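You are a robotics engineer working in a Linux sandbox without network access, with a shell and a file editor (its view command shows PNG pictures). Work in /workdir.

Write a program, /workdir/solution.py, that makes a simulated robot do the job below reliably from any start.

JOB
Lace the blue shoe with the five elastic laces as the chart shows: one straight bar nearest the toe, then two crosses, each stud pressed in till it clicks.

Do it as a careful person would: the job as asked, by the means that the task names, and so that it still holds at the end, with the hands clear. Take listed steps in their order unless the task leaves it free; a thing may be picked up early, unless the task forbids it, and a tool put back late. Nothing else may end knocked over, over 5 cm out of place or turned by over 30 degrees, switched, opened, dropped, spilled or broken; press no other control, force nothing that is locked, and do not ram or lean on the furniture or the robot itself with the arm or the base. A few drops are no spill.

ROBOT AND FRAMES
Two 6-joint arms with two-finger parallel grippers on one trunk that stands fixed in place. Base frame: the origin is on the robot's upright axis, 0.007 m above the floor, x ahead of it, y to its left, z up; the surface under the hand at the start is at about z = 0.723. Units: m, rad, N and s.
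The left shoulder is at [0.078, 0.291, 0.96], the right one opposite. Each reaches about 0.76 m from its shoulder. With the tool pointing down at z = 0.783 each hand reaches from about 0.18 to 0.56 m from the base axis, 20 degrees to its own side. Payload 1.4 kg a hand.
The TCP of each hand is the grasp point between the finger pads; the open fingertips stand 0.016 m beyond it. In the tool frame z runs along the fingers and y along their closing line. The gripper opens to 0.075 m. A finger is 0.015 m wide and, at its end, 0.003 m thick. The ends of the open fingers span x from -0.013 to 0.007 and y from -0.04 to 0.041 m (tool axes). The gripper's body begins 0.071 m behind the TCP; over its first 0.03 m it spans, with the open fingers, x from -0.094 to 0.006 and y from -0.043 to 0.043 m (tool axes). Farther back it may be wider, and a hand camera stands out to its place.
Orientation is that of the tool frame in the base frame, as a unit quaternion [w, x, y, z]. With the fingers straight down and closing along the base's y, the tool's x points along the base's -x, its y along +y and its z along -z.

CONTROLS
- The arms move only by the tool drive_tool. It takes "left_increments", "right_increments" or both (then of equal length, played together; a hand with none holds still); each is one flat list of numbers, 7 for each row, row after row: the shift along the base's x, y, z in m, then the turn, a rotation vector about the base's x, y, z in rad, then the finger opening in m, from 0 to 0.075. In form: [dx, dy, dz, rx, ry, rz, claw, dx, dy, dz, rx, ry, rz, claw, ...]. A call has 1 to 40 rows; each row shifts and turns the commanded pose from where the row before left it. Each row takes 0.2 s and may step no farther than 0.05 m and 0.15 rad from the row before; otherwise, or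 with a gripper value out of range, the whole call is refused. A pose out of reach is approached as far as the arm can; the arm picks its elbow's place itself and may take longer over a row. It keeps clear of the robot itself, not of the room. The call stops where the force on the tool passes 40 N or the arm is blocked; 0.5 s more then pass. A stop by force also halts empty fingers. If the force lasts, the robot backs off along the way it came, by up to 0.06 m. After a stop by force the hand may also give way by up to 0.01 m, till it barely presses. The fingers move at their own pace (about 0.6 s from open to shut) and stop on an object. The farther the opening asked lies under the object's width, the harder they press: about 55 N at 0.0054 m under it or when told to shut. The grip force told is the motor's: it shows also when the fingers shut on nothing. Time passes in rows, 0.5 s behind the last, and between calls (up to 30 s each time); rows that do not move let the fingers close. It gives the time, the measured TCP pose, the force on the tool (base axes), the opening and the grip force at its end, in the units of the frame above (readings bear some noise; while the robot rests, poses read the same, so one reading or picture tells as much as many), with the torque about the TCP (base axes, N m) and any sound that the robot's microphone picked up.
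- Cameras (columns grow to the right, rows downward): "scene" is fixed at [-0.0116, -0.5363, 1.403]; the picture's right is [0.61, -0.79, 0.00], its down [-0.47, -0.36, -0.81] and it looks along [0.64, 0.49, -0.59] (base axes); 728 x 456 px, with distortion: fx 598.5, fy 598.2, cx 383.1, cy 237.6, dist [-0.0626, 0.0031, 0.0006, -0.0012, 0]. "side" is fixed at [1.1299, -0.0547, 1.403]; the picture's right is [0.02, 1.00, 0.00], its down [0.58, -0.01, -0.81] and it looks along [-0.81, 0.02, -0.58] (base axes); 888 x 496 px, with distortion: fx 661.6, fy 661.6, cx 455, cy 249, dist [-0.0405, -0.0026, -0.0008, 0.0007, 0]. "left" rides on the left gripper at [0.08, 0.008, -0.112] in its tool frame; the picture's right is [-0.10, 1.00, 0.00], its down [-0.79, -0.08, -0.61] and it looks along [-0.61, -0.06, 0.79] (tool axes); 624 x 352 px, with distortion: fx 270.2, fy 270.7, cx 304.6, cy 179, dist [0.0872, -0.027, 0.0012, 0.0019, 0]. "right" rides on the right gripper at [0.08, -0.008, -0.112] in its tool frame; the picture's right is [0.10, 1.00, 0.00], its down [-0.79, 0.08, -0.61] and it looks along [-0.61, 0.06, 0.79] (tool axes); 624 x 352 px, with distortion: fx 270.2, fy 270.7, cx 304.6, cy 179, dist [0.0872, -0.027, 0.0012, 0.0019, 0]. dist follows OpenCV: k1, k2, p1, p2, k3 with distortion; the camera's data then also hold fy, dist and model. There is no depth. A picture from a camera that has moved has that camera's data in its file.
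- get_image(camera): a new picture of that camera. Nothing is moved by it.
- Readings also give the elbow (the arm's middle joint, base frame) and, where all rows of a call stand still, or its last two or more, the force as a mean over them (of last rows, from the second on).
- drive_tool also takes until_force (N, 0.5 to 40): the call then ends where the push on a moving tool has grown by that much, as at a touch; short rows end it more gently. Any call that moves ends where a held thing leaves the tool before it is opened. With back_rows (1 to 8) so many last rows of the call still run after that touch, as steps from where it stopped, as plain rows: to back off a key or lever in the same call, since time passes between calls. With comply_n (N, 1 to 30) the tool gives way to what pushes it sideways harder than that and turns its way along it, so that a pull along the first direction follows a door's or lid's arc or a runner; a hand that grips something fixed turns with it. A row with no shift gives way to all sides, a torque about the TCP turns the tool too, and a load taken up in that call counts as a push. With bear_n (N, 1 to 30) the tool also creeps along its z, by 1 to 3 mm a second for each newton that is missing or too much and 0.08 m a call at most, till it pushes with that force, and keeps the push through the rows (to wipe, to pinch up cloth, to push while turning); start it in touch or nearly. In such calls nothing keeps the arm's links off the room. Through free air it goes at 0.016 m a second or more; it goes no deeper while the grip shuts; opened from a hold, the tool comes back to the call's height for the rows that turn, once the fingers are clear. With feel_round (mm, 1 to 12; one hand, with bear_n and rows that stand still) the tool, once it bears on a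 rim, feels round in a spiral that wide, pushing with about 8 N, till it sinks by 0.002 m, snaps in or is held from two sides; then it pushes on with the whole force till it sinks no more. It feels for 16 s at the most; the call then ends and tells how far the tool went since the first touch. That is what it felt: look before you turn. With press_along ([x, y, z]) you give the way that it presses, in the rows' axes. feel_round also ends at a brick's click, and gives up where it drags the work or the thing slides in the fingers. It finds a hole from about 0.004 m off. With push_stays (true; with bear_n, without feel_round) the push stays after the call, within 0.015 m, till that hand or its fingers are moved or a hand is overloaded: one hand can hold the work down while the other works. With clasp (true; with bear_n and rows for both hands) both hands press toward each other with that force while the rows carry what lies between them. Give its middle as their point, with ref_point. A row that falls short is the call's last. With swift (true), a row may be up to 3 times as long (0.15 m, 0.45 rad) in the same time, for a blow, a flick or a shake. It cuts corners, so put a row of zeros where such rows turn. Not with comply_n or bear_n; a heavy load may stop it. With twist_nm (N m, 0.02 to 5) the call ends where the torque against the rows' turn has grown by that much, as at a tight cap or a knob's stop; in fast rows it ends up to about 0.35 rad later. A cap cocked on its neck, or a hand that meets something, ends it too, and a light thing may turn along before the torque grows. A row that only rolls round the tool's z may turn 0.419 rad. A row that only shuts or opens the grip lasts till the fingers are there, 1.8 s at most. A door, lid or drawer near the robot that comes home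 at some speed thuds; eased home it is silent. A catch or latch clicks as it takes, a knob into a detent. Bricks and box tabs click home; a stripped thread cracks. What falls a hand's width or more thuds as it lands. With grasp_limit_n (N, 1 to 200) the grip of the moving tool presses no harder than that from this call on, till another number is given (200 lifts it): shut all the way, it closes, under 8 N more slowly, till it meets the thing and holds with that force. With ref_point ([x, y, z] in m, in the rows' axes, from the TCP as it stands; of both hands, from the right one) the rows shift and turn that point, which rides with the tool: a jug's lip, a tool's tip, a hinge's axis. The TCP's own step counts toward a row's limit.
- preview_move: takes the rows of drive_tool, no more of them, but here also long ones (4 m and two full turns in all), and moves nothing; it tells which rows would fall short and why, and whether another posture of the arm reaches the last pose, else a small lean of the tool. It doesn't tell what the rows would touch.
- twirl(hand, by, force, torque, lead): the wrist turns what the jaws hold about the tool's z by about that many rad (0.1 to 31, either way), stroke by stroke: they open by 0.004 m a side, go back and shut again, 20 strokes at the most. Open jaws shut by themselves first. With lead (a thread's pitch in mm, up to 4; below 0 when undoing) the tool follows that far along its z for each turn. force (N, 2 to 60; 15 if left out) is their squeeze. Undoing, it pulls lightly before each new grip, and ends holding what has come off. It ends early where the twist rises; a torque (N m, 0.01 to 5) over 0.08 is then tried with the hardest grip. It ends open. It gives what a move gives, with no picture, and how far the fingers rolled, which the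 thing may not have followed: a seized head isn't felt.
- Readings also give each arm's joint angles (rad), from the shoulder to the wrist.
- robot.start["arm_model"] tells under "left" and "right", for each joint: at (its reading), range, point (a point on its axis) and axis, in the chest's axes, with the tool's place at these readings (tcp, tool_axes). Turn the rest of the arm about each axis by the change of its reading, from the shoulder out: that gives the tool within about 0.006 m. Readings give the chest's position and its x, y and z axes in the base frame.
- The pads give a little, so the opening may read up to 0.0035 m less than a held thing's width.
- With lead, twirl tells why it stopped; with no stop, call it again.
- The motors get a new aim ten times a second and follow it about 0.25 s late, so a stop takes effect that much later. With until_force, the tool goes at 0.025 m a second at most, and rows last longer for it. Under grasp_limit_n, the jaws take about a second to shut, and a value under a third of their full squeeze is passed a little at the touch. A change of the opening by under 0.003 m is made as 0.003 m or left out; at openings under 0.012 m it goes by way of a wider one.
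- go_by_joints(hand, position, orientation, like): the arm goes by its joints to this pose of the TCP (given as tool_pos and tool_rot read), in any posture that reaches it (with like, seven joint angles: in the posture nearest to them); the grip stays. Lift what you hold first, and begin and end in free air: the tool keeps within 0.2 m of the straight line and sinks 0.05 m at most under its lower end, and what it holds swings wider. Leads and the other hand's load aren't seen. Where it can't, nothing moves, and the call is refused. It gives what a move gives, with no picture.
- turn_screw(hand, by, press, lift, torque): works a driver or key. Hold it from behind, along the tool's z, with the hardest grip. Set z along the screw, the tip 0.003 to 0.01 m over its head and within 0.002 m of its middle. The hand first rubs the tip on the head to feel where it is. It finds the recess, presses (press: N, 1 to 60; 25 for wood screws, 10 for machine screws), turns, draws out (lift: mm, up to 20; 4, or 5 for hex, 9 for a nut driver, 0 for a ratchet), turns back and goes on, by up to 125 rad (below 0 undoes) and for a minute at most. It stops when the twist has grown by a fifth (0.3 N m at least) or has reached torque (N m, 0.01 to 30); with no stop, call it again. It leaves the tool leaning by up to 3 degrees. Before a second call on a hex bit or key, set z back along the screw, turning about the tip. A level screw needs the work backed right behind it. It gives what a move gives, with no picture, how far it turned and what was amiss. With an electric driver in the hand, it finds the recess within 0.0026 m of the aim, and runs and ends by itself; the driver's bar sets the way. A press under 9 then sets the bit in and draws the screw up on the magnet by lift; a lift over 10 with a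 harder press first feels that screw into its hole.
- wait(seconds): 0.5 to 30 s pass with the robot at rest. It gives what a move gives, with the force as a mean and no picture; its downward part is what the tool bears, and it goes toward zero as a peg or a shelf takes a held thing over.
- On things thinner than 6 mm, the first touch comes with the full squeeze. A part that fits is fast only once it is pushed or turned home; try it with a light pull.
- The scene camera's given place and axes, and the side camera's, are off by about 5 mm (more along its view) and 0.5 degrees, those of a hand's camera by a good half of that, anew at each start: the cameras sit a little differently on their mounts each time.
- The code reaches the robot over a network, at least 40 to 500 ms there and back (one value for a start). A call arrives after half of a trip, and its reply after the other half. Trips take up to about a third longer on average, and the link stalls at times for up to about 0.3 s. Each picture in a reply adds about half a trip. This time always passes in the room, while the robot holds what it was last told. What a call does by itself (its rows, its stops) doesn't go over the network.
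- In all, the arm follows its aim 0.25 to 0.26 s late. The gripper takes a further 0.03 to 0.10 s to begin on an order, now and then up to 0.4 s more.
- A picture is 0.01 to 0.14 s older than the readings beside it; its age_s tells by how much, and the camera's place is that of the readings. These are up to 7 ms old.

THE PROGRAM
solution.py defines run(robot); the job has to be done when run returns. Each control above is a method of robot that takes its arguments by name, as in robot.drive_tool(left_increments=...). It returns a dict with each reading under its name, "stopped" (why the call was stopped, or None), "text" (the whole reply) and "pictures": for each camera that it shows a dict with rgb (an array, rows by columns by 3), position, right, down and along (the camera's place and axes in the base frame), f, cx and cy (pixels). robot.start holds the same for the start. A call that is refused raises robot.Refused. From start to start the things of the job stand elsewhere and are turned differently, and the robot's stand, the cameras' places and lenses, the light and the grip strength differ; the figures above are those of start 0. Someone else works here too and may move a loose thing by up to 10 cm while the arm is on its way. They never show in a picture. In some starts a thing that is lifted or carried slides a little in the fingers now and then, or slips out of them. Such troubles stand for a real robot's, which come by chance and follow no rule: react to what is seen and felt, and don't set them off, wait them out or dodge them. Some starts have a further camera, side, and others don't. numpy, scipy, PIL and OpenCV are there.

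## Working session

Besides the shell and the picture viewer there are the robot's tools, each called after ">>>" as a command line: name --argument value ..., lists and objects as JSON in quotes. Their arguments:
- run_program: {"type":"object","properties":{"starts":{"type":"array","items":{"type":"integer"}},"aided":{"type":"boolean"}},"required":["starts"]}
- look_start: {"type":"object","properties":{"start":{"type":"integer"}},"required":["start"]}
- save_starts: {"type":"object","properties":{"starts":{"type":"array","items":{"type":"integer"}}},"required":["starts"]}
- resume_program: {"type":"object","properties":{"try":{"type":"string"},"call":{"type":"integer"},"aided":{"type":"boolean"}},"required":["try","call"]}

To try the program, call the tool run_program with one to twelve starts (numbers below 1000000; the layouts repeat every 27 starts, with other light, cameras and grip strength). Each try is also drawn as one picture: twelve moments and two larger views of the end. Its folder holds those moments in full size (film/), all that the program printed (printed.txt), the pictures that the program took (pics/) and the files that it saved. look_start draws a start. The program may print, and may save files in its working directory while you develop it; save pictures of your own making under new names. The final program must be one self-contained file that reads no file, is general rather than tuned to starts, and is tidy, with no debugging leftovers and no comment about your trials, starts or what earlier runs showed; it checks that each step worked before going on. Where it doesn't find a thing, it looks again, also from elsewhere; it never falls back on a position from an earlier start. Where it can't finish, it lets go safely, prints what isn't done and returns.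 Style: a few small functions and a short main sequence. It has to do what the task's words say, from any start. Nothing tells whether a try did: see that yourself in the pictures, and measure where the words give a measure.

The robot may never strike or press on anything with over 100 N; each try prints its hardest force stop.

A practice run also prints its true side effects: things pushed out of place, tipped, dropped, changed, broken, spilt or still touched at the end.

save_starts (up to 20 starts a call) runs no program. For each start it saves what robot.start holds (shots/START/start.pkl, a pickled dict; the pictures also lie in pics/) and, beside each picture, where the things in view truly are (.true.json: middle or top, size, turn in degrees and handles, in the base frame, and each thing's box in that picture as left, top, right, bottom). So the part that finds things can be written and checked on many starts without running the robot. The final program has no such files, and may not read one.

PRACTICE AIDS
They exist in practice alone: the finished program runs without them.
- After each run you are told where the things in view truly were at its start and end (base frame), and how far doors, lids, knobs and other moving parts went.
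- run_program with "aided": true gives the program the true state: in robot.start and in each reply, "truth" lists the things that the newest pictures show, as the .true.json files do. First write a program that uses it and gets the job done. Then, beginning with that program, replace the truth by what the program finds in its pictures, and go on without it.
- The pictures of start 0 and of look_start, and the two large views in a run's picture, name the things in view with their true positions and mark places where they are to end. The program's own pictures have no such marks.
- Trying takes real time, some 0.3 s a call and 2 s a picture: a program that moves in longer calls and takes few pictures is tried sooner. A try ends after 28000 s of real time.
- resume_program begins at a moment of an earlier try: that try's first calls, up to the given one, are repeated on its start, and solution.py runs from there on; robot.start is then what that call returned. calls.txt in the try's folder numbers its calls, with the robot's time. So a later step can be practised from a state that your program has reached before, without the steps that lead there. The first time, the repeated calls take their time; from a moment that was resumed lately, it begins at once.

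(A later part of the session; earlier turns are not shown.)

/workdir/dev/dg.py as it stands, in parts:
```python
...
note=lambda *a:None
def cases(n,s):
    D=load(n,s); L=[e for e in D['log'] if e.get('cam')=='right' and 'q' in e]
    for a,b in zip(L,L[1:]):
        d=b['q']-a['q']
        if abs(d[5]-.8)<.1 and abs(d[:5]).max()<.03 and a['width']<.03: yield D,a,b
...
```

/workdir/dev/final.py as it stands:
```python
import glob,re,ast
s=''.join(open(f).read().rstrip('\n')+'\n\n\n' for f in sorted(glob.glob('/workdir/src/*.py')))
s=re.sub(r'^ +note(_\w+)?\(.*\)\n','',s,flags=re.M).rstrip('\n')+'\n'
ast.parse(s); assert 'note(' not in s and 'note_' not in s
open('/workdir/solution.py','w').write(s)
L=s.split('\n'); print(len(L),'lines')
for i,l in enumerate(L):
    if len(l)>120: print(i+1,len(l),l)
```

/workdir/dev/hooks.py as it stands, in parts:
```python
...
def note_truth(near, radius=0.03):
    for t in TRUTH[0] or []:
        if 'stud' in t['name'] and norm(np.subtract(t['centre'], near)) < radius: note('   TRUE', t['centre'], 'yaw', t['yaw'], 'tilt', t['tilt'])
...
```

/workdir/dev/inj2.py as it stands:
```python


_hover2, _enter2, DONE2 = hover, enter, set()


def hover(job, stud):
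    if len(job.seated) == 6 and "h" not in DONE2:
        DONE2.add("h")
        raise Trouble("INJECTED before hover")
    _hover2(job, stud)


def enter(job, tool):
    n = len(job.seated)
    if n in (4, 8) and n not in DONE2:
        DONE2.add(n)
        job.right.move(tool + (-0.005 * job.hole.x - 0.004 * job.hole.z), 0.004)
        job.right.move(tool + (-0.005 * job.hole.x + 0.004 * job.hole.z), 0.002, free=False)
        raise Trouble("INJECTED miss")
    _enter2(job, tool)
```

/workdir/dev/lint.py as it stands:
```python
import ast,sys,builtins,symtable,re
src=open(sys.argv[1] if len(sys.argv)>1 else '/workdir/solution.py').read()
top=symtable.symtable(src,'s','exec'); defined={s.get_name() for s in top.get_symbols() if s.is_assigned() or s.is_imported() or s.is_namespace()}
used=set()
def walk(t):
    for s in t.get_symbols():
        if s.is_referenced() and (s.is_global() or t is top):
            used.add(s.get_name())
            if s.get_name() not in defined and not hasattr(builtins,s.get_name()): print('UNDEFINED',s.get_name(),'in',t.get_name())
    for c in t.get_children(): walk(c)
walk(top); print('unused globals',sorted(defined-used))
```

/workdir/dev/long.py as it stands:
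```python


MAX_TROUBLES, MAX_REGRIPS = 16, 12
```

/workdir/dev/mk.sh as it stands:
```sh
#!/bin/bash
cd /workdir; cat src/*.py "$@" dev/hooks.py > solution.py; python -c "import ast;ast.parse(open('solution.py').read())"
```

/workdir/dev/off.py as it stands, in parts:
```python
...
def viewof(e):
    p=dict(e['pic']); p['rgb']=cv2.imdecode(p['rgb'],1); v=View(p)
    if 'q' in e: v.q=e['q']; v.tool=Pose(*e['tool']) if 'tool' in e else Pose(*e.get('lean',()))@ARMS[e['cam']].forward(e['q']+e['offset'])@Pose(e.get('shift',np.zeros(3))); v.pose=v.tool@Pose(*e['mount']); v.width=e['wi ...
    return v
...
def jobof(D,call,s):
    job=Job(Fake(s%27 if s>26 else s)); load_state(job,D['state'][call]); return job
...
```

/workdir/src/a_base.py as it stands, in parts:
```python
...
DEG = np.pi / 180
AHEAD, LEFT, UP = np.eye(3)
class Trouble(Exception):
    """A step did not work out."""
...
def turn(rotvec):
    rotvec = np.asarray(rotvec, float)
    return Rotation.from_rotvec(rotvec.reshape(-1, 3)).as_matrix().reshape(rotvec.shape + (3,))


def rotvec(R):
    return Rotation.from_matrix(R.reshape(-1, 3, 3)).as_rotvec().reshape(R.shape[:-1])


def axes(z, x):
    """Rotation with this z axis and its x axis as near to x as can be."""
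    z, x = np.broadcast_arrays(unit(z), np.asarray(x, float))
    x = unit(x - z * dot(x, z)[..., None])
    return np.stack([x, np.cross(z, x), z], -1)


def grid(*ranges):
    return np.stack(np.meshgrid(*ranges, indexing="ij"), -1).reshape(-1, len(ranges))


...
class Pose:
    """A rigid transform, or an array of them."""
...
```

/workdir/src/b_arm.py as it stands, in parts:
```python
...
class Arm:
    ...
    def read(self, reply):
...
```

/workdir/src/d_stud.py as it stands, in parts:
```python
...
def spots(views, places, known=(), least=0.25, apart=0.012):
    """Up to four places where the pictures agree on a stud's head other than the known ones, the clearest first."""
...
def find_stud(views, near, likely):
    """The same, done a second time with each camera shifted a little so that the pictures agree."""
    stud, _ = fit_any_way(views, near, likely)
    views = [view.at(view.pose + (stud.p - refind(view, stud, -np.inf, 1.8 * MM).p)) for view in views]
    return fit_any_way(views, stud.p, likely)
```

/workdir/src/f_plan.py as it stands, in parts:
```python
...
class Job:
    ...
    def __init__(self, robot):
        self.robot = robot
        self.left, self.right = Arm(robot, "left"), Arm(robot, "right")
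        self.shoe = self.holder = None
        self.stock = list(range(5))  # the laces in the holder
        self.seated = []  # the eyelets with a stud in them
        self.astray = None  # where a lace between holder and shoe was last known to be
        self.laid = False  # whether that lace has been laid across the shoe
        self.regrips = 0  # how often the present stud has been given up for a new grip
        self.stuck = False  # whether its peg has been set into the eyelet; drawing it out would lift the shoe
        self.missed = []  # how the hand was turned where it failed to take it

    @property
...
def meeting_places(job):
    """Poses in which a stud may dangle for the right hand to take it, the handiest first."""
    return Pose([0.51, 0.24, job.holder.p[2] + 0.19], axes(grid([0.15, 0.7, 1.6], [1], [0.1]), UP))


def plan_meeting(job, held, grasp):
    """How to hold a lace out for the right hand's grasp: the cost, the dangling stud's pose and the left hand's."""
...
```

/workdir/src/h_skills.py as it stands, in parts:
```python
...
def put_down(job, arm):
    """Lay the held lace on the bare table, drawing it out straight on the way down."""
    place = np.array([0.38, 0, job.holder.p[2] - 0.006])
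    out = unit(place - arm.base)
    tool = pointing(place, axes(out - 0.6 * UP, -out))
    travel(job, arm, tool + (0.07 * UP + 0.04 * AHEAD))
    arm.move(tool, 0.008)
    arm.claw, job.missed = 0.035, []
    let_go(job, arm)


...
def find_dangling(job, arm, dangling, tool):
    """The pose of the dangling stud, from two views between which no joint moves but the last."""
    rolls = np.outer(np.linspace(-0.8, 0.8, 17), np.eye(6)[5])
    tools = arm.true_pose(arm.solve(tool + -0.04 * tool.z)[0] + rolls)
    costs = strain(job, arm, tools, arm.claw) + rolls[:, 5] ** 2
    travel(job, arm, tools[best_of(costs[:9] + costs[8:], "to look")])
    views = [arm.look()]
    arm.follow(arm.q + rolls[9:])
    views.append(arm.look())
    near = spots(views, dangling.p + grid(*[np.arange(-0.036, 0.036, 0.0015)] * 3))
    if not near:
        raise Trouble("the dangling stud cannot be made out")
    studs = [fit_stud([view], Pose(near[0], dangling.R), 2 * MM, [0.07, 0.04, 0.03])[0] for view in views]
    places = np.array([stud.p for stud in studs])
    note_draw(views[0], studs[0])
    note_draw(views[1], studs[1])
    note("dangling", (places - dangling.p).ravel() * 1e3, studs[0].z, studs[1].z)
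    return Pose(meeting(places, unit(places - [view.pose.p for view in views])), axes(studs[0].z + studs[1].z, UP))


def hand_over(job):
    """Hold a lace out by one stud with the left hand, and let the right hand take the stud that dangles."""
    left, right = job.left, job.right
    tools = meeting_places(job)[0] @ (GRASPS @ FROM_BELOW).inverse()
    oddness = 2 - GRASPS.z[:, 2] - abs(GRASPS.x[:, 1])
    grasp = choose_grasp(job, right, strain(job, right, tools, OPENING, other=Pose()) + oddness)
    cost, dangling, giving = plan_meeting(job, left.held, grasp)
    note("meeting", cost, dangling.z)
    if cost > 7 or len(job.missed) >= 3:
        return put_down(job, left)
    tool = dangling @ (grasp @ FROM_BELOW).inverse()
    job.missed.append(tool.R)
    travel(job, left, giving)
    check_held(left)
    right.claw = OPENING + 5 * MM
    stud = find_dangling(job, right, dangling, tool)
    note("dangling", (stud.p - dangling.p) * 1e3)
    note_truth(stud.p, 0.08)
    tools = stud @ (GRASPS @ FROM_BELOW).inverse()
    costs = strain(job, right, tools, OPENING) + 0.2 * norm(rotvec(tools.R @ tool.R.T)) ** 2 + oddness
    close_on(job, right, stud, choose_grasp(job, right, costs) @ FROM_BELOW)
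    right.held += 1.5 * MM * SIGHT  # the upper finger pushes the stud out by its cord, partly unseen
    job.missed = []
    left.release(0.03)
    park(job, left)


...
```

```bash
cd /workdir && cat > dev/dg2.py <<'E'
exec(open('/workdir/dev/dg.py').read().split("if __name__")[0])
R=[]
for n,s in ((64,30028),(63,30015),(63,30010),(63,30026)):
    for D,a,b in cases(n,s):
        V=[viewof(a),viewof(b)]
        S=[t for t in a['truth']+b['truth'] if 'stud' in t['name'] and t['centre'][2]>.89]; t=min(S,key=lambda t:t['centre'][2])
        d=Pose(t['centre'],axes([.15,1,.1],UP)); near=spots(V,d.p+grid(*[np.arange(-0.03,0.03,0.0015)]*3))[0]
        st,sc=find_stud(V,near,d.z); z=st.z
        R.append([s,t['tilt'],t['yaw'],np.arccos(-z[2])/DEG,np.arctan2(z[1],z[0])/DEG,np.arccos(st.x[2])/DEG,100*sc])
R=np.array(R); R=R[np.argsort(R[:,1])]
sys.stdout.write(' | '.join(' '.join('%.0f'%x for x in r[[1,3,4,5,6]]) for r in R)+'\n')
sys.stdout.write(f'{len(R)} rms tilt err {np.sqrt(((R[:,3]-R[:,1])**2).mean()):.1f} over15: {(abs(R[:,3]-R[:,1])>15).sum()}\n')
E
timeout 575 python dev/dg2.py 2>&1 | tail -5
```

```text
95 96 92 6 98 | 95 99 91 9 97 | 96 94 94 5 100 | 96 98 91 8 95 | 96 97 91 7 98 | 96 99 90 9 96 | 96 96 91 6 93 | 96 98 94 8 97 | 96 94 92 4 95 | 96 99 92 9 86 | 96 96 92 6 88 | 96 98 90 8 99 | 96 98 92 8 86 | 96 91 90 2 92 | 96 95 91 5 94 | 99 100 175 10 112 | 99 98 176 9 113 | 100 104 159 23 109 | 111 110 107 20 77 | 112 107 89 17 91 | 116 113 115 24 88 | 116 113 94 23 93 | 119 116 93 26 92 | 119 118 60 29 80 | 119 120 80 30 94 | 120 121 141 31 110 | 121 114 104 25 88 | 122 144 126 126 96 | 122 120 50 33 97 | 124 128 171 46 103 | 124 123 -159 39 97 | 124 123 -156 33 102 | 126 126 167 39 108 | 126 128 152 38 103 | 126 128 163 42 108 | 126 129 164 44 106 | 126 125 166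 40 108 | 126 126 166 41 110 | 126 125 168 38 108 | 126 125 164 38 107 | 126 125 167 38 108 | 126 127 165 41 107 | 127 130 165 44 104 | 127 127 167 40 110 | 127 129 165 44 105 | 128 73 99 133 96 | 128 160 135 110 95 | 129 129 -157 54 104 | 131 130 -142 40 103 | 131 134 107 46 93 | 132 132 -135 42 104 | 132 131 -169 51 107 | 132 130 164 43 111 | 135 135 -140 45 105 | 135 135 -147 45 105
55 rms tilt err 9.3 over15: 3
```

```bash
cd /workdir && python - <<'E'
p='src/h_skills.py'; s=open(p).read()
for a,b in [("""        raise Trouble("the dangling stud cannot be made out")
""","""        raise Trouble("the dangling stud cannot be made out")
    stud, score = find_stud(views, near[0], dangling.z)
    note("general", stud.z, stud.x, score)
    if score > 0.7 and stud.z @ dangling.z < 0.93 and stud.x[2] > 0.4:  # the cord is twisted or kinked
        return stud
"""),
("plan_meeting(job, left.held, grasp)","plan_meeting(job, left.held @ Pose(R=turn(-job.twist * AHEAD)), grasp)"),
("len(job.missed) >= 3:","len(job.missed) > 3:"),
("""    note_truth(stud.p, 0.08)
""","""    note_truth(stud.p, 0.08)
    twist = rotvec(axes(UP, stud.z) @ axes(UP, dangling.z).T)[2]
    note("twist", twist / DEG)
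    if abs(twist) > 0.6:
        job.twist += twist
        raise Trouble("the lace hangs twisted")
"""),
("    job.missed = []\n    left.release","    job.missed, job.twist = [], 0\n    left.release"),
("    arm.claw, job.missed = 0.035, []\n","    arm.claw, job.missed, job.twist = 0.035, [], 0\n")]:
    assert s.count(a)==1,a; s=s.replace(a,b)
open(p,'w').write(s)
p='src/f_plan.py'; s=open(p).read()
a="        self.missed = []  # how the hand was turned where it failed to take it\n"
assert s.count(a)==1
open(p,'w').write(s.replace(a,a+"        self.twist = 0  # how far the lace in the left hand is seen to be twisted\n"))
E
cat > dev/dg3.py <<'E'
exec(open('/workdir/dev/dg.py').read().split("if __name__")[0])
R=[]
for dd in sorted(glob.glob(f'/workdir/runs/0{sys.argv[1]}_*')):
    s=int(dd.split('start')[1])
    for D,a,b in cases(int(sys.argv[1]),s):
        V=[viewof(a),viewof(b)]; job=jobof(D,sorted(D['state'])[1],s); d=meeting_places(job)[0]
        near=spots(V,d.p+grid(*[np.arange(-0.036,0.036,0.0015)]*3))[0]
        st,sc=find_stud(V,near,d.z); R.append([s,np.arccos(st.z@d.z)/DEG,st.x[2],sc])
R=np.array(R); sys.stdout.write(f'{len(R)} median {np.median(R[:,1]):.1f} worst: {R[np.argsort(-R[:,1])[:6]].round(2).tolist()}\n')
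E
(timeout 570 python dev/dg3.py 58 2>&1 | tail -2) & timeout 570 python dev/dg3.py 59 2>&1 | tail -2; wait
```

```text
61 median 10.1 worst: [[20025.0, 15.93, 0.99, 1.0], [20013.0, 14.54, 0.97, 0.9], [20013.0, 14.03, 0.99, 0.98], [20017.0, 13.72, 0.99, 0.99], [20013.0, 13.61, 0.99, 1.04], [20025.0, 13.12, 0.99, 0.99]]
63 median 9.9 worst: [[20004.0, 13.7, 0.99, 0.93], [20004.0, 13.62, 0.99, 0.96], [20004.0, 13.52, 0.98, 0.92], [20012.0, 13.32, 0.98, 1.0], [20007.0, 12.69, 0.99, 0.99], [20005.0, 12.63, 0.99, 0.99]]
```

```bash
cd /workdir && dev/mk.sh dev/long.py dev/inj2.py && echo built
```

```text
built
```

>>> run_program --starts '[30028,30026,30010,30015]' --aided true

```text
start 30028: the program ran to its end; ended at 2323 s after 1000 calls; force stops 0; side effects: none; picture: runs/065_start30028/film.png
truly, at the start (base frame, m): orange elastic lace middle [0.565, 0.062, 0.756]; lace stud middle [0.534, 0.061, 0.756], turned -89.0 degrees; lace stud middle [0.596, 0.062, 0.756], turned 91.0 degrees; orange elastic lace middle [0.566, 0.02, 0.756]; lace stud middle [0.535, 0.019, 0.756], turned -89.0 degrees; lace stud middle [0.597, 0.02, 0.756], turned 91.0 degrees; orange elastic lace middle [0.567, -0.022, 0.756]; lace stud middle [0.536, -0.023, 0.756], turned -89.0 degrees; lace stud middle [0.598, -0.022, 0.756], turned 91.0 degrees; orange elastic lace middle [0.568, -0.064, 0.756]; lace stud middle [0.537, -0.065, 0.756], turned -89.0 degrees; lace stud middle [0.599, -0.064, 0.756], turned 91.0 degrees; orange elastic lace middle [0.569, -0.106, 0.756]; lace stud middle [0.538, -0.107, 0.756], turned -89.0 degrees; lace stud middle [0.6, -0.106, 0.756], turned 91.0 degrees; blue shoe tongue middle [0.413, -0.471, 0.84], turned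 to -6.5 degrees (shut -43.0, open 0.0)
truly, at the end (base frame, m): orange elastic lace middle [0.373, -0.456, 0.834]; lace stud middle [0.36, -0.475, 0.834], turned -35.0 degrees; lace stud middle [0.377, -0.433, 0.834], turned 158.0 degrees; orange elastic lace middle [0.392, -0.463, 0.845]; lace stud middle [0.374, -0.481, 0.842], turned -47.0 degrees; lace stud middle [0.405, -0.444, 0.85], turned 131.0 degrees; orange elastic lace middle [0.393, -0.464, 0.846]; lace stud middle [0.388, -0.487, 0.851], turned 4.0 degrees; lace stud middle [0.391, -0.438, 0.842], turned -153.0 degrees; orange elastic lace middle [0.42, -0.474, 0.859]; lace stud middle [0.402, -0.493, 0.859], turned -57.0 degrees; lace stud middle [0.436, -0.455, 0.86], turned 120.0 degrees; orange elastic lace middle [0.419, -0.476, 0.861]; lace stud middle [0.42, -0.45, 0.859], turned 173.0 degrees; lace stud middle [0.418, -0.501, 0.861], turned 19.0 degrees; blue shoe tongue middle [0.412, -0.472, 0.84], turned to -6.2 degrees (shut -43.0, open 0.0)
truly, parts that move: blue shoe tongue turns from -43 (shut) to 0 (open) degrees: -6.5 at the start, -6.6 to -6.2 on the way, -6.2 at the end
Taking a new grip: INJECTED miss.
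Trying again: the lace hangs twisted.
Trying again: the lace hangs twisted.
Taking a new grip: INJECTED before hover.
Trying again: something is in the way of the right hand.
Taking a new grip: INJECTED miss.
Trying again: the lace hangs twisted.
Trying again: the lace hangs twisted.
All ten studs have clicked home.

start 30026: the program ran to its end; ended at 3009 s after 1201 calls; force stops 0; side effects: none; picture: runs/065_start30026/film.png
truly, at the start (base frame, m): orange elastic lace middle [0.664, 0.247, 0.752]; lace stud middle [0.637, 0.263, 0.752], turned -121.0 degrees; lace stud middle [0.69, 0.231, 0.752], turned 59.0 degrees; orange elastic lace middle [0.642, 0.211, 0.752]; lace stud middle [0.616, 0.227, 0.752], turned -121.0 degrees; lace stud middle [0.669, 0.195, 0.752], turned 59.0 degrees; orange elastic lace middle [0.621, 0.175, 0.752]; lace stud middle [0.594, 0.191, 0.752], turned -121.0 degrees; lace stud middle [0.647, 0.159, 0.752], turned 59.0 degrees; orange elastic lace middle [0.599, 0.139, 0.752]; lace stud middle [0.573, 0.155, 0.752], turned -121.0 degrees; lace stud middle [0.626, 0.123, 0.752], turned 59.0 degrees; orange elastic lace middle [0.578, 0.103, 0.752]; lace stud middle [0.551, 0.118, 0.752], turned -121.0 degrees; lace stud middle [0.604, 0.087, 0.752], turned 59.0 degrees; blue shoe tongue middle [0.481, -0.193, 0.836], turned to -6.5 degrees (shut -43.0, open 0.0)
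truly, at the end (base frame, m): orange elastic lace middle [0.495, -0.198, 0.861]; lace stud middle [0.493, -0.224, 0.857], turned -10.0 degrees; lace stud middle [0.489, -0.173, 0.854], turned -171.0 degrees; orange elastic lace middle [0.494, -0.197, 0.858]; lace stud middle [0.477, -0.217, 0.855], turned -46.0 degrees; lace stud middle [0.506, -0.175, 0.856], turned 144.0 degrees; orange elastic lace middle [0.463, -0.191, 0.841]; lace stud middle [0.459, -0.165, 0.838], turned -156.0 degrees; lace stud middle [0.462, -0.213, 0.846], turned 43.0 degrees; orange elastic lace middle [0.439, -0.184, 0.827]; lace stud middle [0.432, -0.205, 0.83], turned -19.0 degrees; lace stud middle [0.444, -0.161, 0.83], turned 162.0 degrees; orange elastic lace middle [0.463, -0.19, 0.84]; lace stud middle [0.447, -0.209, 0.838], turned -43.0 degrees; lace stud middle [0.474, -0.169, 0.846], turned 141.0 degrees; blue shoe tongue middle [0.484, -0.195, 0.836], turned to -6.7 degrees (shut -43.0, open 0.0)
truly, parts that move: blue shoe tongue turns from -43 (shut) to 0 (open) degrees: -6.5 at the start, -6.7 to -6.5 on the way, -6.7 at the end
Taking a new grip: INJECTED miss.
Trying again: the right hand holds no stud.
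Trying again: the lace hangs twisted.
Trying again: the right hand holds no stud.
Trying again: the right hand holds no stud.
Trying again: the lace hangs twisted.
Taking a new grip: INJECTED before hover.
Taking a new grip: INJECTED miss.
All ten studs have clicked home.

start 30010: the program ran to its end; ended at 2834 s after 1092 calls; force stops 0; side effects: none; picture: runs/065_start30010/film.png
truly, at the start (base frame, m): orange elastic lace middle [0.676, 0.137, 0.753]; lace stud middle [0.646, 0.145, 0.753], turned -106.0 degrees; lace stud middle [0.706, 0.128, 0.753], turned 74.0 degrees; orange elastic lace middle [0.665, 0.097, 0.753]; lace stud middle [0.635, 0.105, 0.753], turned -106.0 degrees; lace stud middle [0.694, 0.088, 0.753], turned 74.0 degrees; orange elastic lace middle [0.653, 0.056, 0.753]; lace stud middle [0.623, 0.065, 0.753], turned -106.0 degrees; lace stud middle [0.683, 0.048, 0.753], turned 74.0 degrees; orange elastic lace middle [0.641, 0.016, 0.753]; lace stud middle [0.612, 0.024, 0.753], turned -106.0 degrees; lace stud middle [0.671, 0.007, 0.753], turned 74.0 degrees; orange elastic lace middle [0.63, -0.025, 0.753]; lace stud middle [0.6, -0.016, 0.753], turned -106.0 degrees; lace stud middle [0.659, -0.033, 0.753], turned 74.0 degrees; blue shoe tongue middle [0.519, -0.367, 0.837], turned to -6.5 degrees (shut -43.0, open 0.0)
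truly, at the end (base frame, m): orange elastic lace middle [0.474, -0.36, 0.828]; lace stud middle [0.47, -0.381, 0.831], turned -12.0 degrees; lace stud middle [0.48, -0.337, 0.831], turned 167.0 degrees; orange elastic lace middle [0.498, -0.368, 0.844]; lace stud middle [0.485, -0.384, 0.84], turned -115.0 degrees; lace stud middle [0.51, -0.343, 0.848], turned 144.0 degrees; orange elastic lace middle [0.501, -0.363, 0.85]; lace stud middle [0.5, -0.388, 0.848], turned 13.0 degrees; lace stud middle [0.495, -0.34, 0.839], turned -135.0 degrees; orange elastic lace middle [0.529, -0.369, 0.857]; lace stud middle [0.516, -0.391, 0.856], turned -43.0 degrees; lace stud middle [0.543, -0.348, 0.857], turned 129.0 degrees; orange elastic lace middle [0.532, -0.371, 0.859]; lace stud middle [0.526, -0.346, 0.856], turned -160.0 degrees; lace stud middle [0.532, -0.396, 0.858], turned 5.0 degrees; blue shoe tongue middle [0.521, -0.369, 0.837], turned to -6.2 degrees (shut -43.0, open 0.0)
truly, parts that move: blue shoe tongue turns from -43 (shut) to 0 (open) degrees: -6.5 at the start, -6.6 to -6.2 on the way, -6.2 at the end
Taking a new grip: INJECTED miss.
Trying again: the right arm was stopped.
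Taking a new grip: INJECTED before hover.
Taking a new grip: INJECTED miss.
Trying again: the lace hangs twisted.
All ten studs have clicked home.

start 30015: the program ran to its end; ended at 3487 s after 1270 calls; force stops 0; side effects: none; picture: runs/065_start30015/film.png
truly, at the start (base frame, m): orange elastic lace middle [0.514, 0.299, 0.739]; lace stud middle [0.484, 0.293, 0.739], turned -79.0 degrees; lace stud middle [0.545, 0.305, 0.739], turned 101.0 degrees; orange elastic lace middle [0.523, 0.258, 0.739]; lace stud middle [0.492, 0.252, 0.739], turned -79.0 degrees; lace stud middle [0.553, 0.264, 0.739], turned 101.0 degrees; orange elastic lace middle [0.531, 0.217, 0.739]; lace stud middle [0.5, 0.21, 0.739], turned -79.0 degrees; lace stud middle [0.561, 0.223, 0.739], turned 101.0 degrees; orange elastic lace middle [0.539, 0.175, 0.739]; lace stud middle [0.509, 0.169, 0.739], turned -79.0 degrees; lace stud middle [0.569, 0.181, 0.739], turned 101.0 degrees; orange elastic lace middle [0.547, 0.134, 0.739]; lace stud middle [0.517, 0.128, 0.739], turned -79.0 degrees; lace stud middle [0.578, 0.14, 0.739], turned 101.0 degrees; lace holder middle [0.531, 0.217, 0.73], turned -79.0 degrees
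truly, at the end (base frame, m): orange elastic lace middle [0.515, -0.19, 0.816]; lace stud middle [0.516, -0.212, 0.817], turned 4.0 degrees; lace stud middle [0.508, -0.167, 0.817], turned -175.0 degrees; orange elastic lace middle [0.539, -0.186, 0.829]; lace stud middle [0.531, -0.209, 0.826], turned -14.0 degrees; lace stud middle [0.538, -0.162, 0.833], turned 167.0 degrees; orange elastic lace middle [0.537, -0.183, 0.829]; lace stud middle [0.522, -0.164, 0.826], turned -114.0 degrees; lace stud middle [0.546, -0.206, 0.834], turned 32.0 degrees; orange elastic lace middle [0.566, -0.178, 0.844]; lace stud middle [0.562, -0.203, 0.842], turned -6.0 degrees; lace stud middle [0.57, -0.153, 0.843], turned -176.0 degrees; orange elastic lace middle [0.567, -0.18, 0.845]; lace stud middle [0.553, -0.158, 0.842], turned -159.0 degrees; lace stud middle [0.579, -0.202, 0.844], turned 35.0 degrees; blue shoe tongue middle [0.558, -0.181, 0.824], turned to -6.3 degrees (shut -43.0, open 0.0)
truly, parts that move: blue shoe tongue turns from -43 (shut) to 0 (open) degrees: -6.5 at the start, -6.6 to -6.2 on the way, -6.3 at the end
Taking a new grip: INJECTED miss.
Trying again: the lace hangs twisted.
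Taking a new grip: INJECTED before hover.
Taking a new grip: INJECTED miss.
Trying again: the lace hangs twisted.
Taking a new grip: the stud cannot be brought to its eyelet in this grip.
Taking a new grip: the stud cannot be brought to its eyelet in this grip.
Taking a new grip: the peg keeps missing its eyelet.
Taking a new grip: something is in the way of the right hand.
All ten studs have clicked home.
```

```bash
cd /workdir && grep -c "==== STATE" runs/065_*/out.txt; cp -r src bak/src_065 && python dev/final.py && python dev/lint.py; cp solution.py bak/final_066.py; diff bak/final_061.py solution.py | grep '^[>]' | cut -c1-125; grep -n -i "note\|truth\|inject\|open(\|pickle" solution.py | head
```

```text
runs/065_start30010/out.txt:55
runs/065_start30015/out.txt:66
runs/065_start30026/out.txt:61
runs/065_start30028/out.txt:53
1663 lines
unused globals ['run']
> def first_eyelets(view, shoe):
>     """The same for a shoe whose distance and turn are only roughly known; none unless both end rows show."""
>     sight, best = unit(shoe(INSTEP) - view.pose.p), {}
>     for far, yaw in grid(np.linspace(-0.06, 0.04, 6), [-0.12, 0, 0.12]):
>         guess = slid(shoe, np.r_[far * sight, yaw])
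>         guess = realign(view, guess, EYELETS.p, find_eyelets(view, guess, range(10), 60), [0.05, 0.05, 0.03, 0.3])
>         found = find_eyelets(view, guess, range(10), 8)
>         if len(found) > max(len(best), 4) and {0, 4} <= {e % 5 for e in found}:
>             best = found
>     return best
> 
> 
>         self.twist = 0  # how far the lace in the left hand is seen to be twisted
>         found = find_eyelets(view, job.shoe, range(10), 22) if sightings else first_eyelets(view, job.shoe)
>         if len(found) >= 4:
>     arm.claw, job.missed, job.twist = 0.035, [], 0
>     stud, score = find_stud(views, near[0], dangling.z)
>     if score > 0.7 and stud.z @ dangling.z < 0.93 and stud.x[2] > 0.4:  # the cord is twisted or kinked
>         return stud
>     cost, dangling, giving = plan_meeting(job, left.held @ Pose(R=turn(-job.twist * AHEAD)), grasp)
>     if cost > 7 or len(job.missed) > 3:
>     job.missed.append(tool.R)
>     twist = rotvec(axes(UP, stud.z) @ axes(UP, dangling.z).T)[2]
>     if abs(twist) > 0.6:
>         job.twist += twist
>         raise Trouble("the lace hangs twisted")
>     job.missed, job.twist = [], 0
>     """Hold the stud short of this pose, where it leaves its eyelet in sight; the hand leans if its reach demands."""
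>     arm = job.right
>     tool = stud @ arm.held.inverse() + -0.015 * stud.z
>     place = tool(FINGERTIP) + np.clip(0.0135 + 0.02 * stud.z @ aside, 0, 0.013) * aside
>     tools = pointing(place, turn(np.r_[SQUARE, 2 * SQUARE]) @ tool.R)
>     travel(job, arm, tools[np.argmax(arm.solve(tools)[1] > 0)], 0.008, 2 * MM)
>         if job.tethered and not job.stuck:
>         if arm.holding and not (job.tethered or job.stuck):  # let go here, the lace would fall
>             if job.laid:
>                 job.laid = False
>                 lift(job, arm)
```

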